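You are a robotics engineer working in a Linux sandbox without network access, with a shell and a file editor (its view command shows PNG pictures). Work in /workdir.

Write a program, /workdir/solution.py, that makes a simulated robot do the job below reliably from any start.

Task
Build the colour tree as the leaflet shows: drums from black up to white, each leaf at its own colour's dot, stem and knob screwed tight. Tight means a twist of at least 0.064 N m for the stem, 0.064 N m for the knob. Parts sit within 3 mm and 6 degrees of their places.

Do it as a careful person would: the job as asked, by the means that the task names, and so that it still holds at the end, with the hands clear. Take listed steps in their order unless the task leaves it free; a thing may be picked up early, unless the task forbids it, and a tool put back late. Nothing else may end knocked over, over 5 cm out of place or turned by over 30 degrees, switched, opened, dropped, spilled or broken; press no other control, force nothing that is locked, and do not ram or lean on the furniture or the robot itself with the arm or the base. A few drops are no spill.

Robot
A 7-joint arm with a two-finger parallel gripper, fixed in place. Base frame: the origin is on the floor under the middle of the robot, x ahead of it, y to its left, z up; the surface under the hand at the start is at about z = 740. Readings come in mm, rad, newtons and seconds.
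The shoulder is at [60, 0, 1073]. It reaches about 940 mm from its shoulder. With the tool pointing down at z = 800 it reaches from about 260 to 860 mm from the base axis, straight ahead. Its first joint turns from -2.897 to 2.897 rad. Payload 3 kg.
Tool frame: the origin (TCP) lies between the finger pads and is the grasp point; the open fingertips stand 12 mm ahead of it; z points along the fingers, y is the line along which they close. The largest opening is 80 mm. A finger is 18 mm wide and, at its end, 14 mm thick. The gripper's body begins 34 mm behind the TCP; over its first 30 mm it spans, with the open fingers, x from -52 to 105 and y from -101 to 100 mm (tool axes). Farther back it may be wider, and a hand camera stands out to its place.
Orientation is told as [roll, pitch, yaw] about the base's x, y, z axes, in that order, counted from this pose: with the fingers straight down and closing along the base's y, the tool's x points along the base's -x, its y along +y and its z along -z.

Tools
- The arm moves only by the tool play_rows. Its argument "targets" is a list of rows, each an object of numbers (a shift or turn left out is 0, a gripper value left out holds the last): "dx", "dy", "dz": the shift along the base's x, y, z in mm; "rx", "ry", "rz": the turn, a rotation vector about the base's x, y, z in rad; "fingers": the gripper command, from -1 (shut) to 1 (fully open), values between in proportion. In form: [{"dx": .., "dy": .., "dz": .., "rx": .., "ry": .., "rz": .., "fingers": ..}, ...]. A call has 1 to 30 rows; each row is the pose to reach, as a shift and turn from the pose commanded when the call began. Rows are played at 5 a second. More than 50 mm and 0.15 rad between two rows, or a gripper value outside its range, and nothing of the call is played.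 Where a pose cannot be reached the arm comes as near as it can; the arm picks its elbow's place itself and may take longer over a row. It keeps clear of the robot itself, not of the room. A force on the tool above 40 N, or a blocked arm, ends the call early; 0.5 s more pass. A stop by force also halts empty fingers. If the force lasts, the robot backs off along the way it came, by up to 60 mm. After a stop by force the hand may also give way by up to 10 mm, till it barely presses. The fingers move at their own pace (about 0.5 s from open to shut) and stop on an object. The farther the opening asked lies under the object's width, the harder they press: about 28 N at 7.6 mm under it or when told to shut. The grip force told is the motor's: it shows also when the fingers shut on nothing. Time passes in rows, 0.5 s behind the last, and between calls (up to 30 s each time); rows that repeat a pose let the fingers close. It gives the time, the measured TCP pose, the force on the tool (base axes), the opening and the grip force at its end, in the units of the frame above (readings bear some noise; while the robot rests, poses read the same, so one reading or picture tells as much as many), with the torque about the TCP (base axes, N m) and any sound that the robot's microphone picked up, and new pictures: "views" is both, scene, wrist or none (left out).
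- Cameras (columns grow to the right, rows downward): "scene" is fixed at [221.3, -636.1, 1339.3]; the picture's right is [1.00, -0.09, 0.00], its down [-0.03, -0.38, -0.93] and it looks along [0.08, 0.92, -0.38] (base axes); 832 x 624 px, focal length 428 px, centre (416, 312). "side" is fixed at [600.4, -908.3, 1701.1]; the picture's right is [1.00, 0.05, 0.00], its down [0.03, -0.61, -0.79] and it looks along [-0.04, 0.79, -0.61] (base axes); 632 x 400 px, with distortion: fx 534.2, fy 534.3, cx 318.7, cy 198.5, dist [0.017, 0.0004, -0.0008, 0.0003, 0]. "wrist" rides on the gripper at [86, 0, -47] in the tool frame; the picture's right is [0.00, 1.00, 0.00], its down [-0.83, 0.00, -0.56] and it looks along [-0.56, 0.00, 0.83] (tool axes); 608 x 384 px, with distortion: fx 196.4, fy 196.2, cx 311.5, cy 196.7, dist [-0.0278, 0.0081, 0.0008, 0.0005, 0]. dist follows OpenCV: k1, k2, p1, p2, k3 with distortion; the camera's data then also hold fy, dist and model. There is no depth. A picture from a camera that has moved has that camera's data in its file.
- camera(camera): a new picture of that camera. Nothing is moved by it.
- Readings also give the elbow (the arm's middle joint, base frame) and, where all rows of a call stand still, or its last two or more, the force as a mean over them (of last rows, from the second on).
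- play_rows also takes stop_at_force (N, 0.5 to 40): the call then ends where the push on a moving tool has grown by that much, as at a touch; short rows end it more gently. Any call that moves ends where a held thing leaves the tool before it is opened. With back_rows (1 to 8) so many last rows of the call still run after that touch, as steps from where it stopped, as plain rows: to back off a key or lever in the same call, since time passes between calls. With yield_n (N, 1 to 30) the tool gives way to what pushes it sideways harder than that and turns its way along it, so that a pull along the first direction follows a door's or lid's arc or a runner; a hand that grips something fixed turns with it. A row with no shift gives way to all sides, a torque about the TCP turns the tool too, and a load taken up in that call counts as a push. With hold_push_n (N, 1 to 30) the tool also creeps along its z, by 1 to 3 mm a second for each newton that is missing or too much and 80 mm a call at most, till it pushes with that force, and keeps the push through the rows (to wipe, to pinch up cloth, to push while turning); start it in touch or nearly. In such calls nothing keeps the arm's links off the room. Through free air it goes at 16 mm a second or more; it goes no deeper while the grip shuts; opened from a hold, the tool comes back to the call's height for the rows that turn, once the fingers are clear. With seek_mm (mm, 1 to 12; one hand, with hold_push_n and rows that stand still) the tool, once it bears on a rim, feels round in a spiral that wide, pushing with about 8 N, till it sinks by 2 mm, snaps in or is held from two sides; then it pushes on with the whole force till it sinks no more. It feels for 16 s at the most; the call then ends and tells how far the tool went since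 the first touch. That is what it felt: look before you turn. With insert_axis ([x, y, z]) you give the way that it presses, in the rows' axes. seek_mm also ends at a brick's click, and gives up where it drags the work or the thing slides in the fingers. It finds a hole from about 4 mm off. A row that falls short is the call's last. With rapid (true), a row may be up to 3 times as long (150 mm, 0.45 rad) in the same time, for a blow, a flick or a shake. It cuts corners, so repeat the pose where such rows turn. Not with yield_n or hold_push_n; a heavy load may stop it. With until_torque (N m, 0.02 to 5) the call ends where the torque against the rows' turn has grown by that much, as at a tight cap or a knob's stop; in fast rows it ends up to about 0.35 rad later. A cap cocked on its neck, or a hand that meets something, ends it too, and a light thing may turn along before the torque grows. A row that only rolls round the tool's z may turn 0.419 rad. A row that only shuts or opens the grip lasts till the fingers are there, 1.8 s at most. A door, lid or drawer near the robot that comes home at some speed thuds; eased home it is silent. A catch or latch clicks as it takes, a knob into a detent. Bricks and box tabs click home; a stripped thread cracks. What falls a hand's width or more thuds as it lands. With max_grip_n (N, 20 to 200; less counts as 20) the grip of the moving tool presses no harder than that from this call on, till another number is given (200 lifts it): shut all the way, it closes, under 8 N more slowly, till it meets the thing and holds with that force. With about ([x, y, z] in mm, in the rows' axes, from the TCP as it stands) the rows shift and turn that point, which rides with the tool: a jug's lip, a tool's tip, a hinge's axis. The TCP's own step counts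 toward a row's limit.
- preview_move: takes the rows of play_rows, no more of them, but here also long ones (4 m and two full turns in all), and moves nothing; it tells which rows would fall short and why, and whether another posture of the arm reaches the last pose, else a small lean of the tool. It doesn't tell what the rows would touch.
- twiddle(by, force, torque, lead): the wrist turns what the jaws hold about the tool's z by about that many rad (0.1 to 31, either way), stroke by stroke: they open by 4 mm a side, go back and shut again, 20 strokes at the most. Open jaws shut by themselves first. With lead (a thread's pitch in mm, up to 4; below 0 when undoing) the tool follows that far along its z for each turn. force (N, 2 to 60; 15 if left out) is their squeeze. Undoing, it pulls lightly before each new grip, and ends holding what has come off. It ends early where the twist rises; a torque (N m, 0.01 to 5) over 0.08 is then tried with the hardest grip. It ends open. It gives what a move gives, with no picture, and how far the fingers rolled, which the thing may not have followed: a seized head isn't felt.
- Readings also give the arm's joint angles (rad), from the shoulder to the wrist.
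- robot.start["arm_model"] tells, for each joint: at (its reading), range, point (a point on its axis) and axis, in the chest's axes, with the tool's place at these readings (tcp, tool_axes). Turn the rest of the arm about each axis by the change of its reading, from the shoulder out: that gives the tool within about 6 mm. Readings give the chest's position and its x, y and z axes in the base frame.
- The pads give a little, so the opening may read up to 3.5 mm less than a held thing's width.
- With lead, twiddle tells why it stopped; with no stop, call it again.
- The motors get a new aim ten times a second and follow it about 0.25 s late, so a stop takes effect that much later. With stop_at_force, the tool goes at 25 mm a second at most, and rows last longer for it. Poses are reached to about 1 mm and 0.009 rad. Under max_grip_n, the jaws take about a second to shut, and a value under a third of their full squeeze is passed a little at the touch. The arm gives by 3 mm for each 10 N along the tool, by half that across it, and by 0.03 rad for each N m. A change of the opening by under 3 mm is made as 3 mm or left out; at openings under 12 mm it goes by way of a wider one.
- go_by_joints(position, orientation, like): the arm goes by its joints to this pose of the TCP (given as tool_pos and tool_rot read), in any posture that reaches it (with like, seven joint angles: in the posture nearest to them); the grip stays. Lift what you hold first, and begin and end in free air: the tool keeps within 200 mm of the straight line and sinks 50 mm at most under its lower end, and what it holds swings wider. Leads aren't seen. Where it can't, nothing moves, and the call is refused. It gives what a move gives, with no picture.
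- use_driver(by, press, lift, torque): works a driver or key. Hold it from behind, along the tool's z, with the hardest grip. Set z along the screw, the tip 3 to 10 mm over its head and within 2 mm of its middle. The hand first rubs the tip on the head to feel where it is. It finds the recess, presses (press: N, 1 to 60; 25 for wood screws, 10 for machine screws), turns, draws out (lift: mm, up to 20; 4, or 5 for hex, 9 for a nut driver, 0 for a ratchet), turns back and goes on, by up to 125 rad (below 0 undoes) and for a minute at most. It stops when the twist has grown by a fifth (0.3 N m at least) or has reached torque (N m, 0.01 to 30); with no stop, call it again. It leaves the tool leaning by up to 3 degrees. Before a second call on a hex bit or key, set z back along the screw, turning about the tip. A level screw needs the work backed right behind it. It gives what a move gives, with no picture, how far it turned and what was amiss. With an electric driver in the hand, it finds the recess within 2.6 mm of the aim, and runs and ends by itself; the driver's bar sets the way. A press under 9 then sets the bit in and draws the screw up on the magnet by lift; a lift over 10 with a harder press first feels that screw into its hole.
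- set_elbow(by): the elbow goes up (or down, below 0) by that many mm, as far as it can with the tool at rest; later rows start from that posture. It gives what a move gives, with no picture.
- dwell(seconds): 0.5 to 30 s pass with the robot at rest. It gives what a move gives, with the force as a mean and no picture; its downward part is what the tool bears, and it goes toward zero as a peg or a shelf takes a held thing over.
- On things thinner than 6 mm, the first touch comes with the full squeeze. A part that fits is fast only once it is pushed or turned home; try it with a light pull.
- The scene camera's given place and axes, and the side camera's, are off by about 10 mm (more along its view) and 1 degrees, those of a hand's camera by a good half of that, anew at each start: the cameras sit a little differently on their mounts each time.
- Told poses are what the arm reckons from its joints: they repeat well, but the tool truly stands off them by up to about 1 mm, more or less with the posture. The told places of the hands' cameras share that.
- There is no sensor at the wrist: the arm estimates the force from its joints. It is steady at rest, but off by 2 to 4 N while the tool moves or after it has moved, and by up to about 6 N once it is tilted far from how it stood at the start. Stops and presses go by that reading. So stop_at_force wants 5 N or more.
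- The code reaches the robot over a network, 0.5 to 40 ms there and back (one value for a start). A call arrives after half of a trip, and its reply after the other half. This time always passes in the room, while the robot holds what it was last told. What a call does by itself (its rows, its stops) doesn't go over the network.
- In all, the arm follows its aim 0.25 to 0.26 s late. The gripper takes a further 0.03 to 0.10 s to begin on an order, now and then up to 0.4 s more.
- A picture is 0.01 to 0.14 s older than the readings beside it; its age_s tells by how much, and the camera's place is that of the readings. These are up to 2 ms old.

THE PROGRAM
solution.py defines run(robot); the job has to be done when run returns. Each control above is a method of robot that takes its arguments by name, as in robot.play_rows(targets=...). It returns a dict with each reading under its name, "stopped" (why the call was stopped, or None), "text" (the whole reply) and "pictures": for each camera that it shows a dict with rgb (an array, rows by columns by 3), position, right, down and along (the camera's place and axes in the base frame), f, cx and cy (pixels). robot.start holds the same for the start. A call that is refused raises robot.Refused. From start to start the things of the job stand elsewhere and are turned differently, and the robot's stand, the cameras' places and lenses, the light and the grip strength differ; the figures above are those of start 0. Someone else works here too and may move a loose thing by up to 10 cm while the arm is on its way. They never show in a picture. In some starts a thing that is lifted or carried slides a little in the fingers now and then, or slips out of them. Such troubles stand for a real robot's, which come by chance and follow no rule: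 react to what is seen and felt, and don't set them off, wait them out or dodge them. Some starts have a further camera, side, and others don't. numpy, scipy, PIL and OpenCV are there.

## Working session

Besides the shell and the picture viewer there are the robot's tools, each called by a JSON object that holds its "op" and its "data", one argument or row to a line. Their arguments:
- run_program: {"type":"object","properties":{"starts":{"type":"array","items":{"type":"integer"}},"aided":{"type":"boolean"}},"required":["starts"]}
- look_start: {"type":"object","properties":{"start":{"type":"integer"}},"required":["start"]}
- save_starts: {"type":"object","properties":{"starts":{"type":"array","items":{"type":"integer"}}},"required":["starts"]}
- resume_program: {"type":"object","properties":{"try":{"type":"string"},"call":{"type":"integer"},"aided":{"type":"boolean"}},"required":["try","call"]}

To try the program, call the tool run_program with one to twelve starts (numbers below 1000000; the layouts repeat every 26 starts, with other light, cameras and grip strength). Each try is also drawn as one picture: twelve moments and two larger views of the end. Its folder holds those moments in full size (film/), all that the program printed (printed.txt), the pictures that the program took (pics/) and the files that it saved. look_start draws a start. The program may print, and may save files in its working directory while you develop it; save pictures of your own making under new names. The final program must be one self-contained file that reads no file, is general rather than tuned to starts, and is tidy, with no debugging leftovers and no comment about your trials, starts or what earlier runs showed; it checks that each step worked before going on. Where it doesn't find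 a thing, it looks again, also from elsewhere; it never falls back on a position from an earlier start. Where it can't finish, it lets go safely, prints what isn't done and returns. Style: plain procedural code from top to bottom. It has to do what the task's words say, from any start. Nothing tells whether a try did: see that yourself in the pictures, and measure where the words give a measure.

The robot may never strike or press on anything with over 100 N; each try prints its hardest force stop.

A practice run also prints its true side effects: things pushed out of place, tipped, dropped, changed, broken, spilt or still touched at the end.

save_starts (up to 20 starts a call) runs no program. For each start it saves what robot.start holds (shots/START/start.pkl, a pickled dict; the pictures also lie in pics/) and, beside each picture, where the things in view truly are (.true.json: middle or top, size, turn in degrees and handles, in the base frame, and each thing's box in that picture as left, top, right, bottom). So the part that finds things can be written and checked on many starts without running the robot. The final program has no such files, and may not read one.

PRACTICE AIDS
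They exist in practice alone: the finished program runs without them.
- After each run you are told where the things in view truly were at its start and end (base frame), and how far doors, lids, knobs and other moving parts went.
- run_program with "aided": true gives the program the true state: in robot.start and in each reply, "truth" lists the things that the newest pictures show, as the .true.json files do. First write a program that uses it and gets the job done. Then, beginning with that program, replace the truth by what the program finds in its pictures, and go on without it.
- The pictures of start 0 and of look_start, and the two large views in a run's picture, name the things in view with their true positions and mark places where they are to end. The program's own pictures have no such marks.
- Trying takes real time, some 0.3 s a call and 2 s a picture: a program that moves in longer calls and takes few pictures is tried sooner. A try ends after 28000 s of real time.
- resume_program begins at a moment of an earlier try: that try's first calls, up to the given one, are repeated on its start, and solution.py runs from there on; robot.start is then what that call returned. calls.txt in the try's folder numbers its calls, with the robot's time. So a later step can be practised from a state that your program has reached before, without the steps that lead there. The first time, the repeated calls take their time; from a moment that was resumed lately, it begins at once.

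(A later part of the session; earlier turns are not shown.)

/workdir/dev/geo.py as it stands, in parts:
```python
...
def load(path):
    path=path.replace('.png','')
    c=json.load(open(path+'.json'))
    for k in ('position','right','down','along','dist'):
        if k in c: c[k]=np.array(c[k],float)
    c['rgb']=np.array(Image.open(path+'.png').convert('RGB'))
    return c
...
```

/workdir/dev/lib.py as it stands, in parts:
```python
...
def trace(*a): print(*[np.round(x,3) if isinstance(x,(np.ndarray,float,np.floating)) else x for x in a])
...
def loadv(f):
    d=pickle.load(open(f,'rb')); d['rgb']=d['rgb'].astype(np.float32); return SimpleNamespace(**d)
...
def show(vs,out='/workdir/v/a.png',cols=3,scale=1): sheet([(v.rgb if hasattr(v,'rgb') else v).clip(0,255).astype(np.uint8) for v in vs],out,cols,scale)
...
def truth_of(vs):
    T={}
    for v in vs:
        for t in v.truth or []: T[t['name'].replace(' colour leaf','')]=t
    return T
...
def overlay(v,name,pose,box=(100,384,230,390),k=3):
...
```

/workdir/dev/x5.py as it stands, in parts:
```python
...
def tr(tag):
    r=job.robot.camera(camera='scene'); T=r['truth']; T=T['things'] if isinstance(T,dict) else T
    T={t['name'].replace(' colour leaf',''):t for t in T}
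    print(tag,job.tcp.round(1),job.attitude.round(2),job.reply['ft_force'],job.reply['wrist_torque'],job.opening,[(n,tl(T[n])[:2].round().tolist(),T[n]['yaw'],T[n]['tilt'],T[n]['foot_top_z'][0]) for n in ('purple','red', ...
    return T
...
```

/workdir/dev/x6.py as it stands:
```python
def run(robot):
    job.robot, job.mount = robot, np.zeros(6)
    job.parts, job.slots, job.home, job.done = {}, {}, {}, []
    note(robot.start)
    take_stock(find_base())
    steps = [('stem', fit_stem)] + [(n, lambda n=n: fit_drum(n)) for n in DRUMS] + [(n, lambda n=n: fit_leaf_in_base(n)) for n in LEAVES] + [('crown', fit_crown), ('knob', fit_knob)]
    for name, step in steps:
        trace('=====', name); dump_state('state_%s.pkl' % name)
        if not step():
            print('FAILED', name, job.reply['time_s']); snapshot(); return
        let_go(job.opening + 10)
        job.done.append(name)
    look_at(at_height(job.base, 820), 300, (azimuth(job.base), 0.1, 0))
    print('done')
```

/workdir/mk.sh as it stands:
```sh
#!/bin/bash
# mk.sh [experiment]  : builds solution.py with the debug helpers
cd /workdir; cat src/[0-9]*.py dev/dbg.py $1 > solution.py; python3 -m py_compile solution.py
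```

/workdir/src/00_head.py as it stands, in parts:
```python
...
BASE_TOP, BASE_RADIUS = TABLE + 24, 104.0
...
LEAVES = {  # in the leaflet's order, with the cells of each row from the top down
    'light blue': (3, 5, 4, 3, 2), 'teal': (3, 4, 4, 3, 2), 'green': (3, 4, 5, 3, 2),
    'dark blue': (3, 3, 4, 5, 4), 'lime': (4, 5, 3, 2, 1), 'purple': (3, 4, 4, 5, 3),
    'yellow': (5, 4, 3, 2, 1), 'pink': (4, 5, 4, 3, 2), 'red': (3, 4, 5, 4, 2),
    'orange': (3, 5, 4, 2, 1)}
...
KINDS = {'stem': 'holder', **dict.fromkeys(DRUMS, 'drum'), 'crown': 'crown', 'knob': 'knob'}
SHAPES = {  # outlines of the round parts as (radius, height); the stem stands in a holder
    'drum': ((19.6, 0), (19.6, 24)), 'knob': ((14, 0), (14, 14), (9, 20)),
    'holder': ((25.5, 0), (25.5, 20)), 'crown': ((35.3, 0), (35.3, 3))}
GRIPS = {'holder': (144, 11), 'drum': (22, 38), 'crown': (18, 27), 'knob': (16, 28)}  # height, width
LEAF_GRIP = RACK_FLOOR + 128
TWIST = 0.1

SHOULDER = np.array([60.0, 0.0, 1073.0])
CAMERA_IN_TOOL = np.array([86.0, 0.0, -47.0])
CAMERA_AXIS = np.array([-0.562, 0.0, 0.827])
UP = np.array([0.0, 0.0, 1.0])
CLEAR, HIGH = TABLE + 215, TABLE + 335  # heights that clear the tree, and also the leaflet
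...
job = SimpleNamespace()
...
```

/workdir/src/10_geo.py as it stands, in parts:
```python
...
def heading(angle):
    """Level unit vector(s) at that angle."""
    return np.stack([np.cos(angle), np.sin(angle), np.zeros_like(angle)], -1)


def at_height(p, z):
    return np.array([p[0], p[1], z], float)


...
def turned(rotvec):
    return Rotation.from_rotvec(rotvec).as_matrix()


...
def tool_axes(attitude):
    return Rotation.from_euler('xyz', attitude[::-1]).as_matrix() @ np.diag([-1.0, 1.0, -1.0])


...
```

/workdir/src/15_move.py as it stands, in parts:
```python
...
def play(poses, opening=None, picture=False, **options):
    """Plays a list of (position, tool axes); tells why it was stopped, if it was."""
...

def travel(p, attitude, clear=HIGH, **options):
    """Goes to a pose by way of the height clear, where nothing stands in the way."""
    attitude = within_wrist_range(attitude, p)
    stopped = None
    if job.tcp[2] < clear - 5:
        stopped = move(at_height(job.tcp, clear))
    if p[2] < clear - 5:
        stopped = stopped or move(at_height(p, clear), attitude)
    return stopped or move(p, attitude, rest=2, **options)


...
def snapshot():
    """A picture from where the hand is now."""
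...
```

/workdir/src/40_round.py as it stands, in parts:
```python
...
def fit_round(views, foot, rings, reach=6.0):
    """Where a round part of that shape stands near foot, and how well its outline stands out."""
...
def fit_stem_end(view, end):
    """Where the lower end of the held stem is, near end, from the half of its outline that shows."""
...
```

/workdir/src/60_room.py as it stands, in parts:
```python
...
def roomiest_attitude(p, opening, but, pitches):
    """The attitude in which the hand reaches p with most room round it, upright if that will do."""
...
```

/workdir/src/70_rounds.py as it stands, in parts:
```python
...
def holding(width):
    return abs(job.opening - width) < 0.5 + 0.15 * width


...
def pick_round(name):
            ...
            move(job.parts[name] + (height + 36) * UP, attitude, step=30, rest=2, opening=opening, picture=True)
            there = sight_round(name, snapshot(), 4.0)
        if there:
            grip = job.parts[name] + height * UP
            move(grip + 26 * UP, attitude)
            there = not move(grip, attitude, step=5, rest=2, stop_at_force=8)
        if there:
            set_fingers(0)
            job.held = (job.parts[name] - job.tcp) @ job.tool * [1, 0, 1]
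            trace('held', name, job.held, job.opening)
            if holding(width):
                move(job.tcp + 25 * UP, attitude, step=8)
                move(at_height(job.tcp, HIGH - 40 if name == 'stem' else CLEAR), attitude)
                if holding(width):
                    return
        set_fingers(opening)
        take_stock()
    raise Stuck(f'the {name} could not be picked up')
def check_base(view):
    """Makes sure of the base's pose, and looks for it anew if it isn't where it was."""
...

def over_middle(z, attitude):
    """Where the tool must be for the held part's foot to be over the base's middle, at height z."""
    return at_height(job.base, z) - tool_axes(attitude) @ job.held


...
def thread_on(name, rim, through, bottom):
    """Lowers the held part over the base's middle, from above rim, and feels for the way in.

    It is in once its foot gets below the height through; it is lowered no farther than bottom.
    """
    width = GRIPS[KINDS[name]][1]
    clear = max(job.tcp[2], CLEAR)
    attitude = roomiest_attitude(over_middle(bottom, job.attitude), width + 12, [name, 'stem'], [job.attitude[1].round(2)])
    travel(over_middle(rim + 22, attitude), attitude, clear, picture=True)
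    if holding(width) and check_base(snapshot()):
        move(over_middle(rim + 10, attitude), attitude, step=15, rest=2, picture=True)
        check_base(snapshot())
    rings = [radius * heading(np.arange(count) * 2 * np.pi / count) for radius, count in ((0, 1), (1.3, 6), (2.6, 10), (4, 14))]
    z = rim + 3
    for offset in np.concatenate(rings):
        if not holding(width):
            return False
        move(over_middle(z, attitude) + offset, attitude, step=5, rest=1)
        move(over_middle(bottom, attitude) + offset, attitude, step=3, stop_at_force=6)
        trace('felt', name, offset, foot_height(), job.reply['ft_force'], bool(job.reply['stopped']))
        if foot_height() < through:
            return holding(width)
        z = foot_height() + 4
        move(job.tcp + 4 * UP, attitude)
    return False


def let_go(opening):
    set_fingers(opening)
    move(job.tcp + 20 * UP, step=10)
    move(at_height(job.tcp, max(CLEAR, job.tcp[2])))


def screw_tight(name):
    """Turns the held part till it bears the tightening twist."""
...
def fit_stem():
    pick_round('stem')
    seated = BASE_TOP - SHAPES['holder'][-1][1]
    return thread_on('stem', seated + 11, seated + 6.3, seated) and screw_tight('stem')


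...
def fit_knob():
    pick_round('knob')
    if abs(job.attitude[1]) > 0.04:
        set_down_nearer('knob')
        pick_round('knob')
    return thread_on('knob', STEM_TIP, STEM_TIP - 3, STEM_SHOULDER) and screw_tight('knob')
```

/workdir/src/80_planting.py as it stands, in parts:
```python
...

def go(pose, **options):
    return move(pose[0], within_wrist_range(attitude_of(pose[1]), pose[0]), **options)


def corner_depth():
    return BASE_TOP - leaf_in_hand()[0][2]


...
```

{"op": "resume_program", "data": {
  "try": "015_start2",
  "call": 28
}}

```text
start 2: the program ran to its end; ended at 196 s after 60 calls; force stops 0; side effects: tree stem is still touched; picture: runs/018_start2/film.png
truly, at the start (base frame, mm): red colour leaf middle [716.0, 222.0, 813.0], turned -150.0 degrees; orange colour leaf middle [262.0, 461.0, 813.0], turned -133.0 degrees; yellow colour leaf middle [754.0, 156.0, 813.0], turned -150.0 degrees; lime colour leaf middle [346.0, 383.0, 813.0], turned -133.0 degrees; green colour leaf middle [234.0, 487.0, 813.0], turned -133.0 degrees; teal colour leaf middle [742.0, 193.0, 813.0], turned -150.0 degrees; light blue colour leaf middle [318.0, 409.0, 813.0], turned -133.0 degrees; dark blue colour leaf middle [773.0, 123.0, 813.0], turned -150.0 degrees; purple colour leaf middle [697.0, 254.0, 813.0], turned -150.0 degrees; pink colour leaf middle [290.0, 435.0, 813.0], turned -133.0 degrees; black drum middle [511.0, 37.0, 752.0], turned -38.0 degrees; dark grey drum middle [321.0, 177.0, 752.0], turned 140.0 degrees; mid grey drum middle [117.0, 377.0, 752.0], turned -70.0 degrees; pale grey drum middle [631.0, 122.0, 752.0], turned -35.0 degrees; white drum middle [236.0, 348.0, 752.0], turned -178.0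 degrees; crown disc middle [798.0, -126.0, 747.0], turned 60.0 degrees
truly, at the end (base frame, mm): red colour leaf middle [716.0, 222.0, 813.0], turned -150.0 degrees; orange colour leaf middle [262.0, 461.0, 813.0], turned -133.0 degrees; yellow colour leaf middle [754.0, 156.0, 813.0], turned -150.0 degrees; lime colour leaf middle [346.0, 383.0, 813.0], turned -133.0 degrees; green colour leaf middle [234.0, 487.0, 813.0], turned -133.0 degrees; teal colour leaf middle [742.0, 193.0, 813.0], turned -150.0 degrees; light blue colour leaf middle [318.0, 409.0, 813.0], turned -133.0 degrees; dark blue colour leaf middle [773.0, 123.0, 813.0], turned -150.0 degrees; purple colour leaf middle [697.0, 254.0, 813.0], turned -150.0 degrees; pink colour leaf middle [290.0, 435.0, 813.0], turned -133.0 degrees; black drum middle [511.0, 37.0, 752.0], turned -38.0 degrees; dark grey drum middle [321.0, 177.0, 752.0], turned 140.0 degrees; mid grey drum middle [117.0, 377.0, 752.0], turned -70.0 degrees; pale grey drum middle [631.0, 122.0, 752.0], turned -35.0 degrees; white drum middle [236.0, 348.0, 752.0], turned -178.0 degrees; crown disc middle [798.0, -126.0, 747.0], turned 60.0 degrees
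(0, 0) [  2.5  -1.  136. ] 0.41 -1.8 [-0.6 -1.2  1.1] -3.5 [1.  1.1 0.8] -5.2 False
(1, 0) [  2.4  -1.5 136. ] 0.42 -2.5 [-0.8  0.3 -0.4] -2.6 [0.3 1.7 0.5] -5.9 False
(-1, 0) [  1.1  -1.6 136. ] 0.46 -1.8 [ 1.4 -1.5  0.2] -3.2 [ 1.5 -0.2 -0.2] -5.6 False
(0, 1.5) [  1.8  -2.1 136. ] 0.42 -1.9 [ 0.3 -1.3 -1.1] -2.8 [0.7 1.6 0.9] -5.8 False
(0, -1.5) [  1.   -2.2 136. ] 0.43 -1.8 [ 0.6 -1.1  0.9] -2.6 [-0.   1.5  0.4] -5.8 False
(2, 0) [  1.   -1.1 136. ] 0.41 -0.2 [ 1.1  0.9 -3.5] -3.8 [1.6 0.2 0.1] -6.0 False
(-2, 0) [ -1.2  -1.7 136. ] 0.44 -1.8 [ 1.8 -3.1 -0.9] -3.0 [-1.2  1.8  0.2] -6.4 False
(1, 1) [  0.3  -1.4 136. ] 0.41 -1.8 [ 0.4 -0.9 -0.9] -3.6 [ 0.9  1.5 -0.7] -6.1 False
(-1, -1) [ -1.4  -2.  136. ] 0.4 -2.1 [-0.8 -1.3  0.8] -2.7 [ 2.1 -0.3  0.3] -5.7 False
(0, 0) [ -0.3  -1.3 136. ] 0.4 -1.7 [ 0.  -2.4 -1.1] -3.0 [-0.1  1.4 -1.7] -5.9 False
```

```bash
cd /workdir && python3 - <<'E'
s=open('src/70_rounds.py').read()
old=s[s.index("def over_middle("):s.index("def let_go(")]
new='''def over_middle(z, attitude, x=0.0, y=0.0, tilt=0.0):
    """The tool's pose that has the held part's foot at height z, so far off the base's middle."""
    along, across = heading(attitude[0]), heading(attitude[0] + np.pi / 2)
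    tool = turned(-tilt * along) @ tool_axes(attitude)
    return at_height(job.base, z) + x * along + y * across - tool @ job.held, tool


def foot_in_hand():
    return job.tcp + job.tool @ job.held


def sight_held_round(name, view):
    """Measures how a round part lies in the fingers."""
    if name == 'stem':
        foot, score = fit_stem_end(view, foot_in_hand())
    else:
        foot, score = fit_round([view], foot_in_hand(), SHAPES[KINDS[name]], 5.0)
    trace('in hand', name, (foot - view.tcp) @ view.tool, job.held, score)
    if score > 0.2 and name == 'stem':
        job.held = (foot - view.tcp) @ view.tool


def thread_on(name, rim, through, bottom):
    """Lowers the held part onto the base's axis from above rim, to bottom at most.

    It is on once its foot gets below the height through. Where it bears on an edge before that,
    it is tilted and swept across till its low side catches, and then righted.
    """
    width, way = GRIPS[KINDS[name]][1], 1 if name == 'stem' else -1
    attitude = roomiest_attitude(over_middle(bottom, job.attitude)[0], width + 12, [name, 'stem'], [job.pitch])
    travel(over_middle(rim + 14, attitude)[0], attitude, max(job.tcp[2], CLEAR), picture=True)
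    for attempt, x in enumerate((0, 0, 1.5, -1.5, 3, -3, 5, -5)):
        go(over_middle(rim + 14, attitude), step=10, rest=2, picture=True) if attempt else None
        view = snapshot()
        if not holding(width) or not check_base(view):
            return False
        sight_held_round(name, view)
        go(over_middle(rim + 4, attitude, x), step=5, rest=1)
        for sweep in range(3):
            go(over_middle(bottom, attitude, x), step=3, stop_at_force=6)
            z = foot_in_hand()[2]
            trace('felt', name, x, z, job.reply['ft_force'], bool(job.reply['stopped']))
            if z < through:
                return holding(width)
            if sweep < 2:
                play([over_middle(z + up, attitude, x, way * y, tilt) for y, up, tilt in SWEEP])
    return False


'''
s=s.replace(old,new)
s=s.replace("            job.held = (job.parts[name] - job.tcp) @ job.tool * [1, 0, 1]\n","            job.held, job.pitch = (job.parts[name] - job.tcp) @ job.tool * [1, 0, 1], attitude[1]\n")
s=s.replace("[job.attitude[1].round(2)]","[job.pitch]").replace("if abs(job.attitude[1]) > 0.04:","if job.pitch:")
s=s.replace('''    seated = BASE_TOP - SHAPES['holder'][-1][1]
    return thread_on('stem', seated + 11, seated + 6.3, seated) and screw_tight('stem')''','''    job.held[2] -= 8
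    return thread_on('stem', BASE_TOP, BASE_TOP - 5, BASE_TOP - 12) and screw_tight('stem')''')
open('src/70_rounds.py','w').write(s)
s=open('src/80_planting.py').read()
old=s[s.index("def go(pose"):s.index("def corner_depth")]
s=s.replace(old,'')
open('src/80_planting.py','w').write(s)
s=open('src/15_move.py').read()
s=s.replace("def travel(",old+"def travel(")
open('src/15_move.py','w').write(s)
s=open('src/00_head.py').read()
s=s.replace("TWIST = 0.1\n","""TWIST = 0.1
SWEEP = ((0, 3, 0), (-1.5, 3, 0.05), (-3, 3, 0.1), (-3, 2, 0.15), (-3, 0.5, 0.15), (-3, -0.5, 0.15),
         (-2, -1, 0.15), (-1, -1.2, 0.15), (0, -1.2, 0.15), (1, -1.5, 0.15), (2, -1.7, 0.15), (2, -1.7, 0.15),
         (1, -2, 0.12), (1, -2, 0.09), (1, -2, 0.06), (1, -2, 0.03), (1, -2, 0), (0, -2.5, 0), (0, -2.5, 0))
""")
open('src/00_head.py','w').write(s)
E
./mk.sh dev/x6.py
```

```text
(no output)
```

{"op": "run_program", "data": {
  "starts": [2],
  "aided": true
}}

```text
start 2: the program ran to its end; ended at 1131 s after 439 calls; force stops 0; side effects: none; picture: runs/019_start2/film.png
truly, at the start (base frame, mm): red colour leaf middle [716.0, 222.0, 813.0], turned -150.0 degrees; orange colour leaf middle [262.0, 461.0, 813.0], turned -133.0 degrees; yellow colour leaf middle [754.0, 156.0, 813.0], turned -150.0 degrees; lime colour leaf middle [346.0, 383.0, 813.0], turned -133.0 degrees; green colour leaf middle [234.0, 487.0, 813.0], turned -133.0 degrees; teal colour leaf middle [742.0, 193.0, 813.0], turned -150.0 degrees; light blue colour leaf middle [318.0, 409.0, 813.0], turned -133.0 degrees; dark blue colour leaf middle [773.0, 123.0, 813.0], turned -150.0 degrees; purple colour leaf middle [697.0, 254.0, 813.0], turned -150.0 degrees; pink colour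 leaf middle [290.0, 435.0, 813.0], turned -133.0 degrees; black drum middle [511.0, 37.0, 752.0], turned -38.0 degrees; dark grey drum middle [321.0, 177.0, 752.0], turned 140.0 degrees; mid grey drum middle [117.0, 377.0, 752.0], turned -70.0 degrees; pale grey drum middle [631.0, 122.0, 752.0], turned -35.0 degrees; white drum middle [236.0, 348.0, 752.0], turned -178.0 degrees; crown disc middle [798.0, -126.0, 747.0], turned 60.0 degrees
truly, at the end (base frame, mm): red colour leaf middle [440.0, 232.0, 817.0], turned -135.0 degrees; orange colour leaf middle [476.0, 212.0, 817.0], turned -99.0 degrees; yellow colour leaf middle [516.0, 217.0, 817.0], turned -63.0 degrees; lime colour leaf middle [545.0, 248.0, 817.0], turned -27.0 degrees; green colour leaf middle [550.0, 287.0, 817.0], turned 9.0 degrees; teal colour leaf middle [528.0, 315.0, 817.0], turned 45.0 degrees; light blue colour leaf middle [495.0, 339.0, 817.0], turned 81.0 degrees; dark blue colour leaf middle [458.0, 332.0, 817.0], turned 117.0 degrees; purple colour leaf middle [430.0, 304.0, 817.0], turned 153.0 degrees; pink colour leaf middle [423.0, 265.0, 817.0], turned -171.0 degrees; black drum middle [487.0, 274.0, 776.0], turned -9.0 degrees; dark grey drum middle [487.0, 275.0, 800.0], turned 136.0 degrees; mid grey drum middle [487.0, 275.0, 824.0], turned -118.0 degrees; pale grey drum middle [487.0, 275.0, 848.0], turned -51.0 degrees; white drum middle [487.0, 275.0, 871.0], turned 171.0 degrees; crown disc middle [487.0, 275.0, 890.0], turned 85.0 degrees
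done
```

View /workdir/runs/019_start2/film.png

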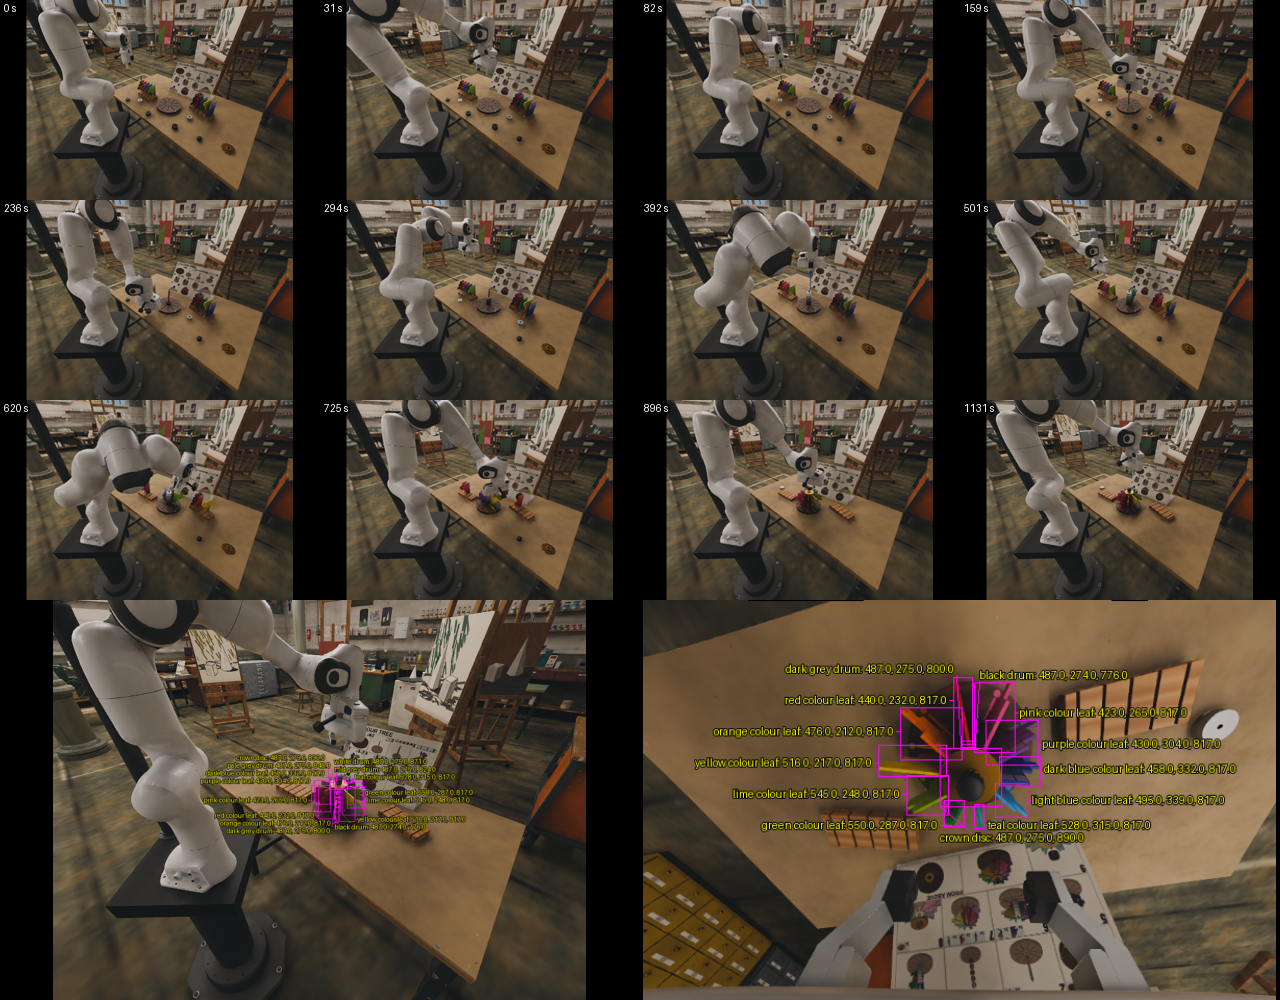

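```bash
cd /workdir/runs/019_start2; grep -v "^play\|^view\|^base\|^lengthwise\|^candidate\|^stock\|^attitude" log.txt | cut -c1-170 | grep -v "^twiddle"; grep ^twiddle log.txt | cut -c1-600
```

```text
calibration [489.261 275.573   0.158  -0.188  -1.586   0.512  -5.822  -0.01   -0.002  -0.008] 0.046 [10, 10, 10, 10, 10, 10]
leaf yellow [0.495 0.224]
===== stem
sight stem [228.661 596.973 740.   ] [-0.1  1.9  0. ] 0.442
sight stem [227.961 597.973 740.   ] [-0.7  1.   0. ] 0.401
held stem [  0.449  -0.    144.198] 11.5
in hand stem [  3.429  -1.205 136.196] [  0.449  -0.    136.198] 0.372
felt stem 0 756.009 [-1.2, -0.1, 2.7] True
===== black drum
sight black drum [512.761  36.373 740.   ] [0.2 0.  0. ] 0.438
sight black drum [512.861  36.373 740.   ] [0.1 0.  0. ] 0.425
held black drum [ 0.09  -0.    22.001] 37.8
in hand black drum [ 0.21  -1.075 22.   ] [ 0.09  -0.    22.001] 0.455
felt black drum 0 857.899 [-2.7, 2.8, 1.8] False
===== dark grey drum
sight dark grey drum [322.361 176.773 740.   ] [ 0.1 -0.1  0. ] 0.368
sight dark grey drum [322.761 176.773 740.   ] [0.4 0.  0. ] 0.381
held dark grey drum [-0.002 -0.    21.7  ] 38.1
in hand dark grey drum [-0.642 -1.245 21.7  ] [-0.002 -0.    21.7  ] 0.434
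felt dark grey drum 0 857.7 [-1.9, -0.3, 1.6] False
===== mid grey drum
sight mid grey drum [115.861 382.773 740.   ] [-1.9  5.4  0. ] 0.205
sight mid grey drum [118.161 376.773 740.   ] [ 2.3 -6.   0. ] 0.276
held mid grey drum [ 0.397  0.    21.703] 37.8
in hand mid grey drum [-2.297 -0.859 21.713] [ 0.397  0.    21.703] 0.368
felt mid grey drum 0 898.096 [-1.1, 0.6, 1.4] True
felt mid grey drum 0 857.398 [-5.8, -3.9, 1.4] False
===== pale grey drum
sight pale grey drum [632.261 121.573 740.   ] [0.2 0.2 0. ] 0.315
sight pale grey drum [630.061 116.773 740.   ] [-2.2 -4.8  0. ] 0.006
sight pale grey drum [696.586  65.955 740.   ] [ 0.2 -0.3  0. ] 0.379
sight pale grey drum [696.186  65.955 740.   ] [-0.4  0.   0. ] 0.317
held pale grey drum [-0.075  0.    22.301] 38.1
in hand pale grey drum [ 0.131 -1.344 22.298] [-0.075  0.    22.301] 0.228
felt pale grey drum 0 888.199 [-1.4, 1.6, 0.8] True
===== white drum
sight white drum [237.186 347.955 740.   ] [-0.2 -0.7  0. ] 0.53
sight white drum [237.486 348.455 740.   ] [0.3 0.5 0. ] 0.481
held white drum [ 4.367 -0.    21.262] 39.2
in hand white drum [ 3.565 -1.155 21.415] [ 4.367 -0.    21.262] 0.143
felt white drum 0 860.1 [-1.6, -0.3, 0.7] True
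===== light blue
leaf light blue [348.559 439.809  -2.32 ] [ 0.152  0.675 -6.268] 0.571 1.993 light blue
in hand light blue [ 35.462   2.767 126.4  ] [ 1.4    2.767 -1.499] [-0.015 -0.     0.   ] 0.586 3.18
probe light blue 6.239 [-0.3, -1.1, 1.7]
seat light blue 12.636 [-1.4, 0.3, 0.4] [-0.003 -0.021]
===== teal
leaf teal [773.288 209.281  -2.615] [ 2.561  0.326 -6.268] 0.48 2.112 teal
in hand teal [ 36.473   0.84  127.8  ] [ 2.4   0.84 -0.5 ] [ 0. -0.  0.] 0.482 2.702
probe teal 6.681 [1.5, 0.2, 0.2]
seat teal 13.474 [-0.7, -1.3, 2.4] [-0.002 -0.002]
===== green
short time_s: 453.2
tool_pos: [275.5, 472.2, 954.6]
tool_rot: [0.005, 0.0, 1.16]
ft_force: [-0.9, 1.4, 0.8]
wrist_torque: [-0.24, -0.17, 0.1]
opening: 13.4
grip_force: 0.1
joint angles: [2.857, -0.866, -1.592, 2.225, -0.983, 1.148, 0.642]
elbow: [315.0, 10.9, 1277.0]
out of reach, approached as far as the arm can: row 22 (row 22: joint 1 at its end (1 is at the shoulder); short by 11.0 mm and 0.105 rad)
joints allow a turn about the tool's z of: [1.396, -4.363]
chest position: [-0.1, -0.1, 1073.1]
chest axes: [[1.0, 0.0, 0.0], [0.0, 1.0, 0.0], [0.0, 0.0, 1.0]]
short time_s: 453.9
tool_pos: [274.7, 473.0, 955.1]
tool_rot: [-0.002, -0.004, 1.147]
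ft_force: [-0.6, 1.8, 0.1]
wrist_torque: [-0.08, -0.14, 0.13]
opening: 13.4
grip_force: 0.1
joint angles: [2.859, -0.89, -1.583, 2.225, -1.009, 1.169, 0.675]
elbow: [319.9, 10.0, 1271.2]
out of reach, approached as far as the arm can: row 1 (row 1: joint 1 at its end (1 is at the shoulder); short by 6.0 mm and 0.035 rad)
joints allow a turn about the tool's z of: [1.396, -4.363]
chest position: [-0.1, -0.1, 1073.1]
chest axes: [[1.0, 0.0, 0.0001], [0.0, 1.0, 0.0], [-0.0001, 0.0, 1.0]]
short time_s: 454.8
tool_pos: [273.3, 473.7, 955.8]
tool_rot: [0.004, -0.012, 1.117]
ft_force: [-1.3, 1.9, 0.4]
wrist_torque: [-0.22, -0.19, 0.03]
opening: 13.4
grip_force: 0.0
joint angles: [2.855, -0.887, -1.581, 2.229, -1.007, 1.155, 0.705]
elbow: [319.1, 10.0, 1272.1]
out of reach, approached as far as the arm can: row 2 (row 2: joint 1 at its end (1 is at the shoulder); short by 5.0 mm and 0.035 rad)
joints allow a turn about the tool's z of: [1.396, -4.363]
chest position: [-0.1, -0.1, 1073.1]
chest axes: [[1.0, 0.0, 0.0], [0.0, 1.0, 0.0], [0.0, 0.0, 1.0]]
short time_s: 455.7
tool_pos: [273.1, 474.9, 956.7]
tool_rot: [0.004, -0.01, 1.1]
ft_force: [-0.5, 1.5, 0.6]
wrist_torque: [-0.22, -0.01, 0.0]
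opening: 13.4
grip_force: 0.1
joint angles: [2.859, -0.881, -1.583, 2.225, -1.002, 1.155, 0.719]
elbow: [318.1, 11.0, 1273.0]
out of reach, approached as far as the arm can: row 2 (row 2: joint 1 at its end (1 is at the shoulder); short by 3.0 mm and 0.017 rad)
joints allow a turn about the tool's z of: [1.396, -4.363]
chest position: [-0.1, -0.1, 1073.1]
chest axes: [[1.0, 0.0, 0.0], [0.0, 1.0, 0.0], [0.0, 0.0, 1.0]]
leaf green [265.016 517.882  -2.323] [-1.058 -0.1   -6.271] 0.277 3.728 green
leaf green [265.651 517.898  -2.32 ] [-0.477 -0.66  -6.268] 0.604 2.219 green
in hand green [ 38.554   2.247 125.827] [ 3.825  2.247 -1.667] [-0.018  0.005 -0.   ] 0.359 1.748
probe green 6.327 [-1.8, 0.6, -0.1]
seat green 12.036 [-2.9, 0.8, 0.7] [-0.005 -0.012]
===== dark blue
leaf dark blue [811.544 143.392  -2.619] [ 2.736  0.415 -6.268] 0.49 2.588 dark blue
in hand dark blue [ 40.911   0.781 124.529] [ 7.493  0.781 -3.705] [0.   0.02 0.  ] 0.457 2.379
probe dark blue 5.497 [-1.8, 3.1, 2.5]
seat dark blue 2.537 [-1.6, -0.3, 0.1] [-0.098 -0.005]
in hand dark blue [ 47.982   0.133 121.309] [ 7.071 -0.648 -3.22 ] [ 0.007  0.05  -0.   ] 0.43 2.91
probe dark blue 3.444 [-3.3, 1.0, 0.6]
in hand dark blue [ 57.742   0.727 118.487] [ 9.761  0.594 -2.822] [-0.     0.135 -0.   ] 0.45 2.539
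probe dark blue 6.108 [0.0, 0.3, 2.9]
seat dark blue 3.529 [-0.5, 0.3, 4.9] [-0.244 -0.002]
in hand dark blue [ 54.246   0.814 120.452] [-3.496  0.087  1.965] [ 0.001  0.15  -0.   ] 0.437 2.797
probe dark blue 5.952 [-0.9, -0.9, -0.8]
seat dark blue 12.279 [1.5, 0.0, 2.4] [-0.152 -0.002]
===== lime
leaf lime [376.085 413.988  -2.323] [ 0.224  0.609 -6.271] 0.439 1.52 lime
in hand lime [ 35.81   -1.373 127.668] [ 1.975 -1.373 -0.832] [ 0.009 -0.005 -0.   ] 0.448 2.83
probe lime 7.025 [-1.0, 0.6, -1.6]
seat lime 12.704 [-2.3, -1.2, 2.0] [0.002 0.01 ]
===== purple
leaf purple [735.219 275.289  -2.616] [ 0.283 -0.529 -6.266] 0.478 2.696 purple
in hand purple [ 42.961   0.182 123.076] [ 8.605  0.182 -4.856] [0.   0.05 0.  ] 0.489 2.754
probe purple 6.275 [-2.4, 1.6, 0.1]
seat purple 4.479 [-0.5, -1.1, 0.0] [-0.129  0.003]
in hand purple [ 52.398  -0.052 118.626] [ 9.437 -0.234 -4.45 ] [ 0.002  0.115 -0.   ] 0.448 3.33
probe purple 4.622 [-0.4, 1.6, 1.9]
seat purple 8.469 [0.0, 0.6, 0.9] [-0.118 -0.003]
in hand purple [ 62.817  -0.137 116.15 ] [10.419 -0.085 -2.476] [ 0.003  0.175 -0.   ] 0.461 3.098
probe purple 5.683 [-2.4, 0.8, 2.0]
seat purple 3.115 [-0.6, 0.4, 4.8] [-0.281  0.002]
in hand purple [ 60.228  -0.507 117.86 ] [-2.588 -0.37   1.71 ] [ 0.008  0.21  -0.   ] 0.466 3.208
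probe purple 6.692 [-1.0, 0.6, 0.5]
seat purple 12.756 [-2.2, -2.0, 2.3] [-0.208  0.01 ]
===== yellow
leaf yellow [792.619 176.586  -2.613] [ 2.279  0.399 -6.263] 0.478 1.404 yellow
in hand yellow [ 36.558  -1.228 126.968] [ 2.8   -1.228 -1.5  ] [ 0.001 -0.     0.   ] 0.519 2.072
probe yellow 6.444 [-1.4, -0.1, 1.3]
seat yellow 12.52 [-0.3, 0.0, 1.4] [0.004 0.   ]
===== pink
leaf pink [320.756 465.641  -2.323] [-0.238 -0.328 -6.271] 0.453 1.47 pink
in hand pink [ 34.455  -0.269 126.4  ] [ 0.4   -0.269 -1.5  ] [-0.001 -0.     0.   ] 0.552 3.447
probe pink 6.675 [-0.8, 0.0, 0.5]
seat pink 12.095 [-1.5, 0.7, 1.5] [ 0.003 -0.002]
===== red
leaf red [754.553 242.582  -2.616] [ 1.148 -0.027 -6.266] 0.497 2.293 red
in hand red [ 35.704   1.114 126.747] [ 1.775  1.114 -1.321] [-0.016 -0.005  0.   ] 0.415 2.336
probe red 6.494 [-1.8, 0.1, 0.8]
seat red 12.634 [-1.0, -0.4, 0.9] [ 0.003 -0.021]
===== orange
leaf orange [293.185 491.786  -2.323] [-0.376 -0.478 -6.271] 0.482 1.469 orange
in hand orange [ 35.934  -1.109 126.899] [ 1.8   -1.109 -1.5  ] [ 0.001 -0.    -0.   ] 0.462 3.2
probe orange 6.192 [-0.5, -0.4, -0.4]
seat orange 12.627 [0.2, -0.3, 1.9] [ 0.002 -0.   ]
===== crown
sight crown [ 800.332 -126.502  740.   ] [-0.9  0.2  0. ] 0.278
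sight crown [ 801.532 -125.602  740.   ] [1.2 0.9 0. ] 0.246
held crown [ 0.193 -0.    18.1  ] 26.6
in hand crown [ 0.476  0.012 18.1  ] [ 0.193 -0.    18.1  ] 0.252
felt crown 0 898.0 [0.1, -1.4, 0.5] True
felt crown 0 884.0 [0.6, 2.5, 0.4] True
===== knob
sight knob [651.832 -59.902 740.   ] [-0.4  0.1  0. ] 0.333
sight knob [654.332 -57.902 740.   ] [2.5 2.  0. ] 0.146
held knob [-0.262 -0.    16.201] 28.8
in hand knob [ 3.113 -1.747 16.204] [-0.262 -0.    16.201] 0.226
felt knob 0 909.799 [-0.5, -0.7, 1.7] True
felt knob 0 910.0 [-0.4, 0.1, 1.2] True
felt knob 0 910.001 [-1.5, -1.0, 4.0] True
in hand knob [ 3.164 -1.215 16.216] [-0.262 -0.    16.201] 0.206
felt knob 0 909.799 [-2.0, -2.0, 1.7] True
felt knob 0 909.8 [-1.2, -1.4, 1.8] True
felt knob 0 909.799 [-0.4, -0.2, 2.4] True
in hand knob [ 3.433 -1.346 16.183] [-0.262 -0.    16.201] 0.236
felt knob 1.5 909.901 [-0.3, -1.0, 0.1] True
felt knob 1.5 909.799 [-1.2, -1.1, 1.4] True
felt knob 1.5 909.7 [0.6, -0.8, 3.1] True
in hand knob [ 3.471 -1.492 16.204] [-0.262 -0.    16.201] 0.231
felt knob -1.5 909.9 [-0.3, -1.1, 1.5] True
felt knob -1.5 909.6 [0.1, -2.6, 2.7] True
felt knob -1.5 909.798 [-0.8, -2.5, 3.1] True
in hand knob [ 3.257 -1.247 16.217] [-0.262 -0.    16.201] 0.226
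felt knob 3 909.8 [-0.8, 0.5, -0.5] True
felt knob 3 906.001 [-1.1, 1.0, 1.7] True
felt knob 3 906.099 [-1.0, 4.7, 1.8] True
in hand knob [ 2.986 -1.123 16.205] [-0.262 -0.    16.201] 0.2
felt knob -3 910.0 [-0.7, -1.8, 3.2] True
felt knob -3 909.9 [-2.4, -2.0, 1.6] True
felt knob -3 909.899 [-2.4, -0.3, 2.3] True
in hand knob [ 3.483 -1.242 16.198] [-0.262 -0.    16.201] 0.213
felt knob 5 906.099 [-0.2, 0.2, 2.8] True
felt knob 5 906.6 [-1.9, -1.4, 1.4] True
felt knob 5 905.899 [-1.3, -0.4, 0.1] True
twiddle | time_s: 158.7; tool_pos: [487.0, 275.1, 889.6]; ft_force: [0.1, 0.1, 0.1]; mean force: [-0.28, -0.25, 0.54]; wrist_torque: [-0.02, 0.0, 0.08]; opening: 19.6; grip_force: 0.0; fingers rolled: 18.675; strokes: 7
twiddle | time_s: 200.8; tool_pos: [487.3, 274.7, 888.7]; ft_force: [1.0, -1.1, 0.6]; mean force: [0.94, -1.12, 0.58]; wrist_torque: [0.01, 0.08, -0.01]; opening: 19.6; grip_force: 0.1; fingers rolled: 6.458; strokes: 5; stopped: the twist at the wrist rose to the torque asked for
twiddle | time_s: 1031.5; tool_pos: [487.2, 274.6, 919.4]; ft_force: [-0.6, -0.9, 0.5]; mean force: [-0.57, -0.89, 0.39]; wrist_torque: [0.06, -0.1, 0.01]; opening: 44.8; grip_force: 0.2; fingers rolled: 17.977; strokes: 7
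twiddle | time_s: 1090.9; tool_pos: [487.2, 274.3, 916.9]; ft_force: [-0.8, 0.0, 1.6]; mean force: [-0.94, 0.14, 1.54]; wrist_torque: [-0.03, -0.14, 0.1]; opening: 44.5; grip_force: 0.0; fingers rolled: 15.708; strokes: 6
twiddle | time_s: 1123.6; tool_pos: [487.5, 274.3, 915.3]; ft_force: [1.2, -0.7, 0.8]; mean force: [1.37, -0.66, 0.81]; wrist_torque: [-0.02, 0.1, 0.09]; opening: 44.2; grip_force: 0.0; fingers rolled: 4.102; strokes: 4; stopped: the twist at the wrist rose to the torque asked for
```

```bash
cd /workdir/dev && grep -n "^view\|=====\|^in hand" ../runs/019_start2/log.txt | awk '/^[0-9]+:view/{v=$2;next} /in hand/{print v, $0}' | cut -c1-110 | sed -n 7,26p; cat > r6.py <<'E'
from lib import *
def state(r,n): vars(job).update(pickle.load(open(f'/workdir/runs/{r}/state_{n}.pkl','rb')))
def V(r,k): return loadv(f'/workdir/runs/{r}/view{k:03d}.pkl')
def held_views(r):
    out=[];k=0
    for l in open(f'/workdir/runs/{r}/log.txt'):
        if l.startswith('view '): k=int(l.split()[1])
        if l.startswith('in hand'): out.append((l[8:l.index('[')].strip(),k))
    return out
if __name__=='__main__':
    r='019_start2'; state(r,'crown'); ims=[]; seen=set()
    for n,k in held_views(r):
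        if n in LEAVES and n not in seen:
            seen.add(n); v=V(r,k); nom=(v.tcp+v.tool@[34,0,128],v.tool@np.diag([1.,-1,-1]))
            t=truth_of([v]).get(n); 
            if t: print(n,(np.array(t['centre'])-v.tcp)@v.tool,t['size'],t['tilt'],t['foot_top_z'],v.tcp[2])
            if n in ('dark blue','purple','teal','green'): ims.append(overlay(v,n,nom,box=(70,330,275,345),k=4))
    show(ims,cols=4)
E
python3 r6.py
```

```text
47 245:in hand light blue [ 35.462   2.767 126.4  ] [ 1.4    2.767 -1.499] [-0.015 -0.     0.   ] 0.586 3.18
50 274:in hand teal [ 36.473   0.84  127.8  ] [ 2.4   0.84 -0.5 ] [ 0. -0.  0.] 0.482 2.702
63 384:in hand green [ 38.554   2.247 125.827] [ 3.825  2.247 -1.667] [-0.018  0.005 -0.   ] 0.359 1.748
66 412:in hand dark blue [ 40.911   0.781 124.529] [ 7.493  0.781 -3.705] [0.   0.02 0.  ] 0.457 2.379
67 425:in hand dark blue [ 47.982   0.133 121.309] [ 7.071 -0.648 -3.22 ] [ 0.007  0.05  -0.   ] 0.43 2.91
68 436:in hand dark blue [ 57.742   0.727 118.487] [ 9.761  0.594 -2.822] [-0.     0.135 -0.   ] 0.45 2.539
69 449:in hand dark blue [ 54.246   0.814 120.452] [-3.496  0.087  1.965] [ 0.001  0.15  -0.   ] 0.437 2.797
72 477:in hand lime [ 35.81   -1.373 127.668] [ 1.975 -1.373 -0.832] [ 0.009 -0.005 -0.   ] 0.448 2.83
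75 505:in hand purple [ 42.961   0.182 123.076] [ 8.605  0.182 -4.856] [0.   0.05 0.  ] 0.489 2.754
76 518:in hand purple [ 52.398  -0.052 118.626] [ 9.437 -0.234 -4.45 ] [ 0.002  0.115 -0.   ] 0.448 3.33
77 531:in hand purple [ 62.817  -0.137 116.15 ] [10.419 -0.085 -2.476] [ 0.003  0.175 -0.   ] 0.461 3.098
78 544:in hand purple [ 60.228  -0.507 117.86 ] [-2.588 -0.37   1.71 ] [ 0.008  0.21  -0.   ] 0.466 3.208
81 572:in hand yellow [ 36.558  -1.228 126.968] [ 2.8   -1.228 -1.5  ] [ 0.001 -0.     0.   ] 0.519 2.072
84 600:in hand pink [ 34.455  -0.269 126.4  ] [ 0.4   -0.269 -1.5  ] [-0.001 -0.     0.   ] 0.552 3.447
87 628:in hand red [ 35.704   1.114 126.747] [ 1.775  1.114 -1.321] [-0.016 -0.005  0.   ] 0.415 2.336
90 656:in hand orange [ 35.934  -1.109 126.899] [ 1.8   -1.109 -1.5  ] [ 0.001 -0.    -0.   ] 0.462 3.2
93 684:in hand crown [ 0.476  0.012 18.1  ] [ 0.193 -0.    18.1  ] 0.252
96 711:in hand knob [ 3.113 -1.747 16.204] [-0.262 -0.    16.201] 0.226
97 724:in hand knob [ 3.164 -1.215 16.216] [-0.262 -0.    16.201] 0.206
98 737:in hand knob [ 3.433 -1.346 16.183] [-0.262 -0.    16.201] 0.236
light blue [ 9.729  0.534 61.201] [85.0, 4.0, 133.0] 1 [824.0, 958.0] 952.2
teal [ 1.483 -0.377 61.901] [68.0, 4.0, 133.0] 0 [824.0, 958.0] 952.9
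green [ 9.993  0.511 61.679] [85.0, 4.0, 133.0] 1 [824.0, 957.0] 951.7
dark blue [ 9.302  0.178 61.5  ] [85.0, 4.0, 133.0] 0 [824.0, 958.0] 952.5
lime [ 8.82   0.044 61.818] [85.0, 4.0, 133.0] 0 [824.0, 958.0] 952.8
purple [10.027  0.214 61.301] [85.0, 4.0, 133.0] 0 [824.0, 958.0] 952.3
yellow [10.005 -0.163 61.481] [85.0, 4.0, 133.0] 0 [824.0, 958.0] 952.5
pink [ 9.575  0.119 61.671] [85.0, 4.0, 133.0] 0 [823.0, 957.0] 951.7
red [10.479  1.305 60.9  ] [85.0, 4.0, 133.0] 1 [824.0, 958.0] 951.9
orange [ 9.528  0.206 61.982] [85.0, 4.0, 133.0] 0 [825.0, 958.0] 953.0
```

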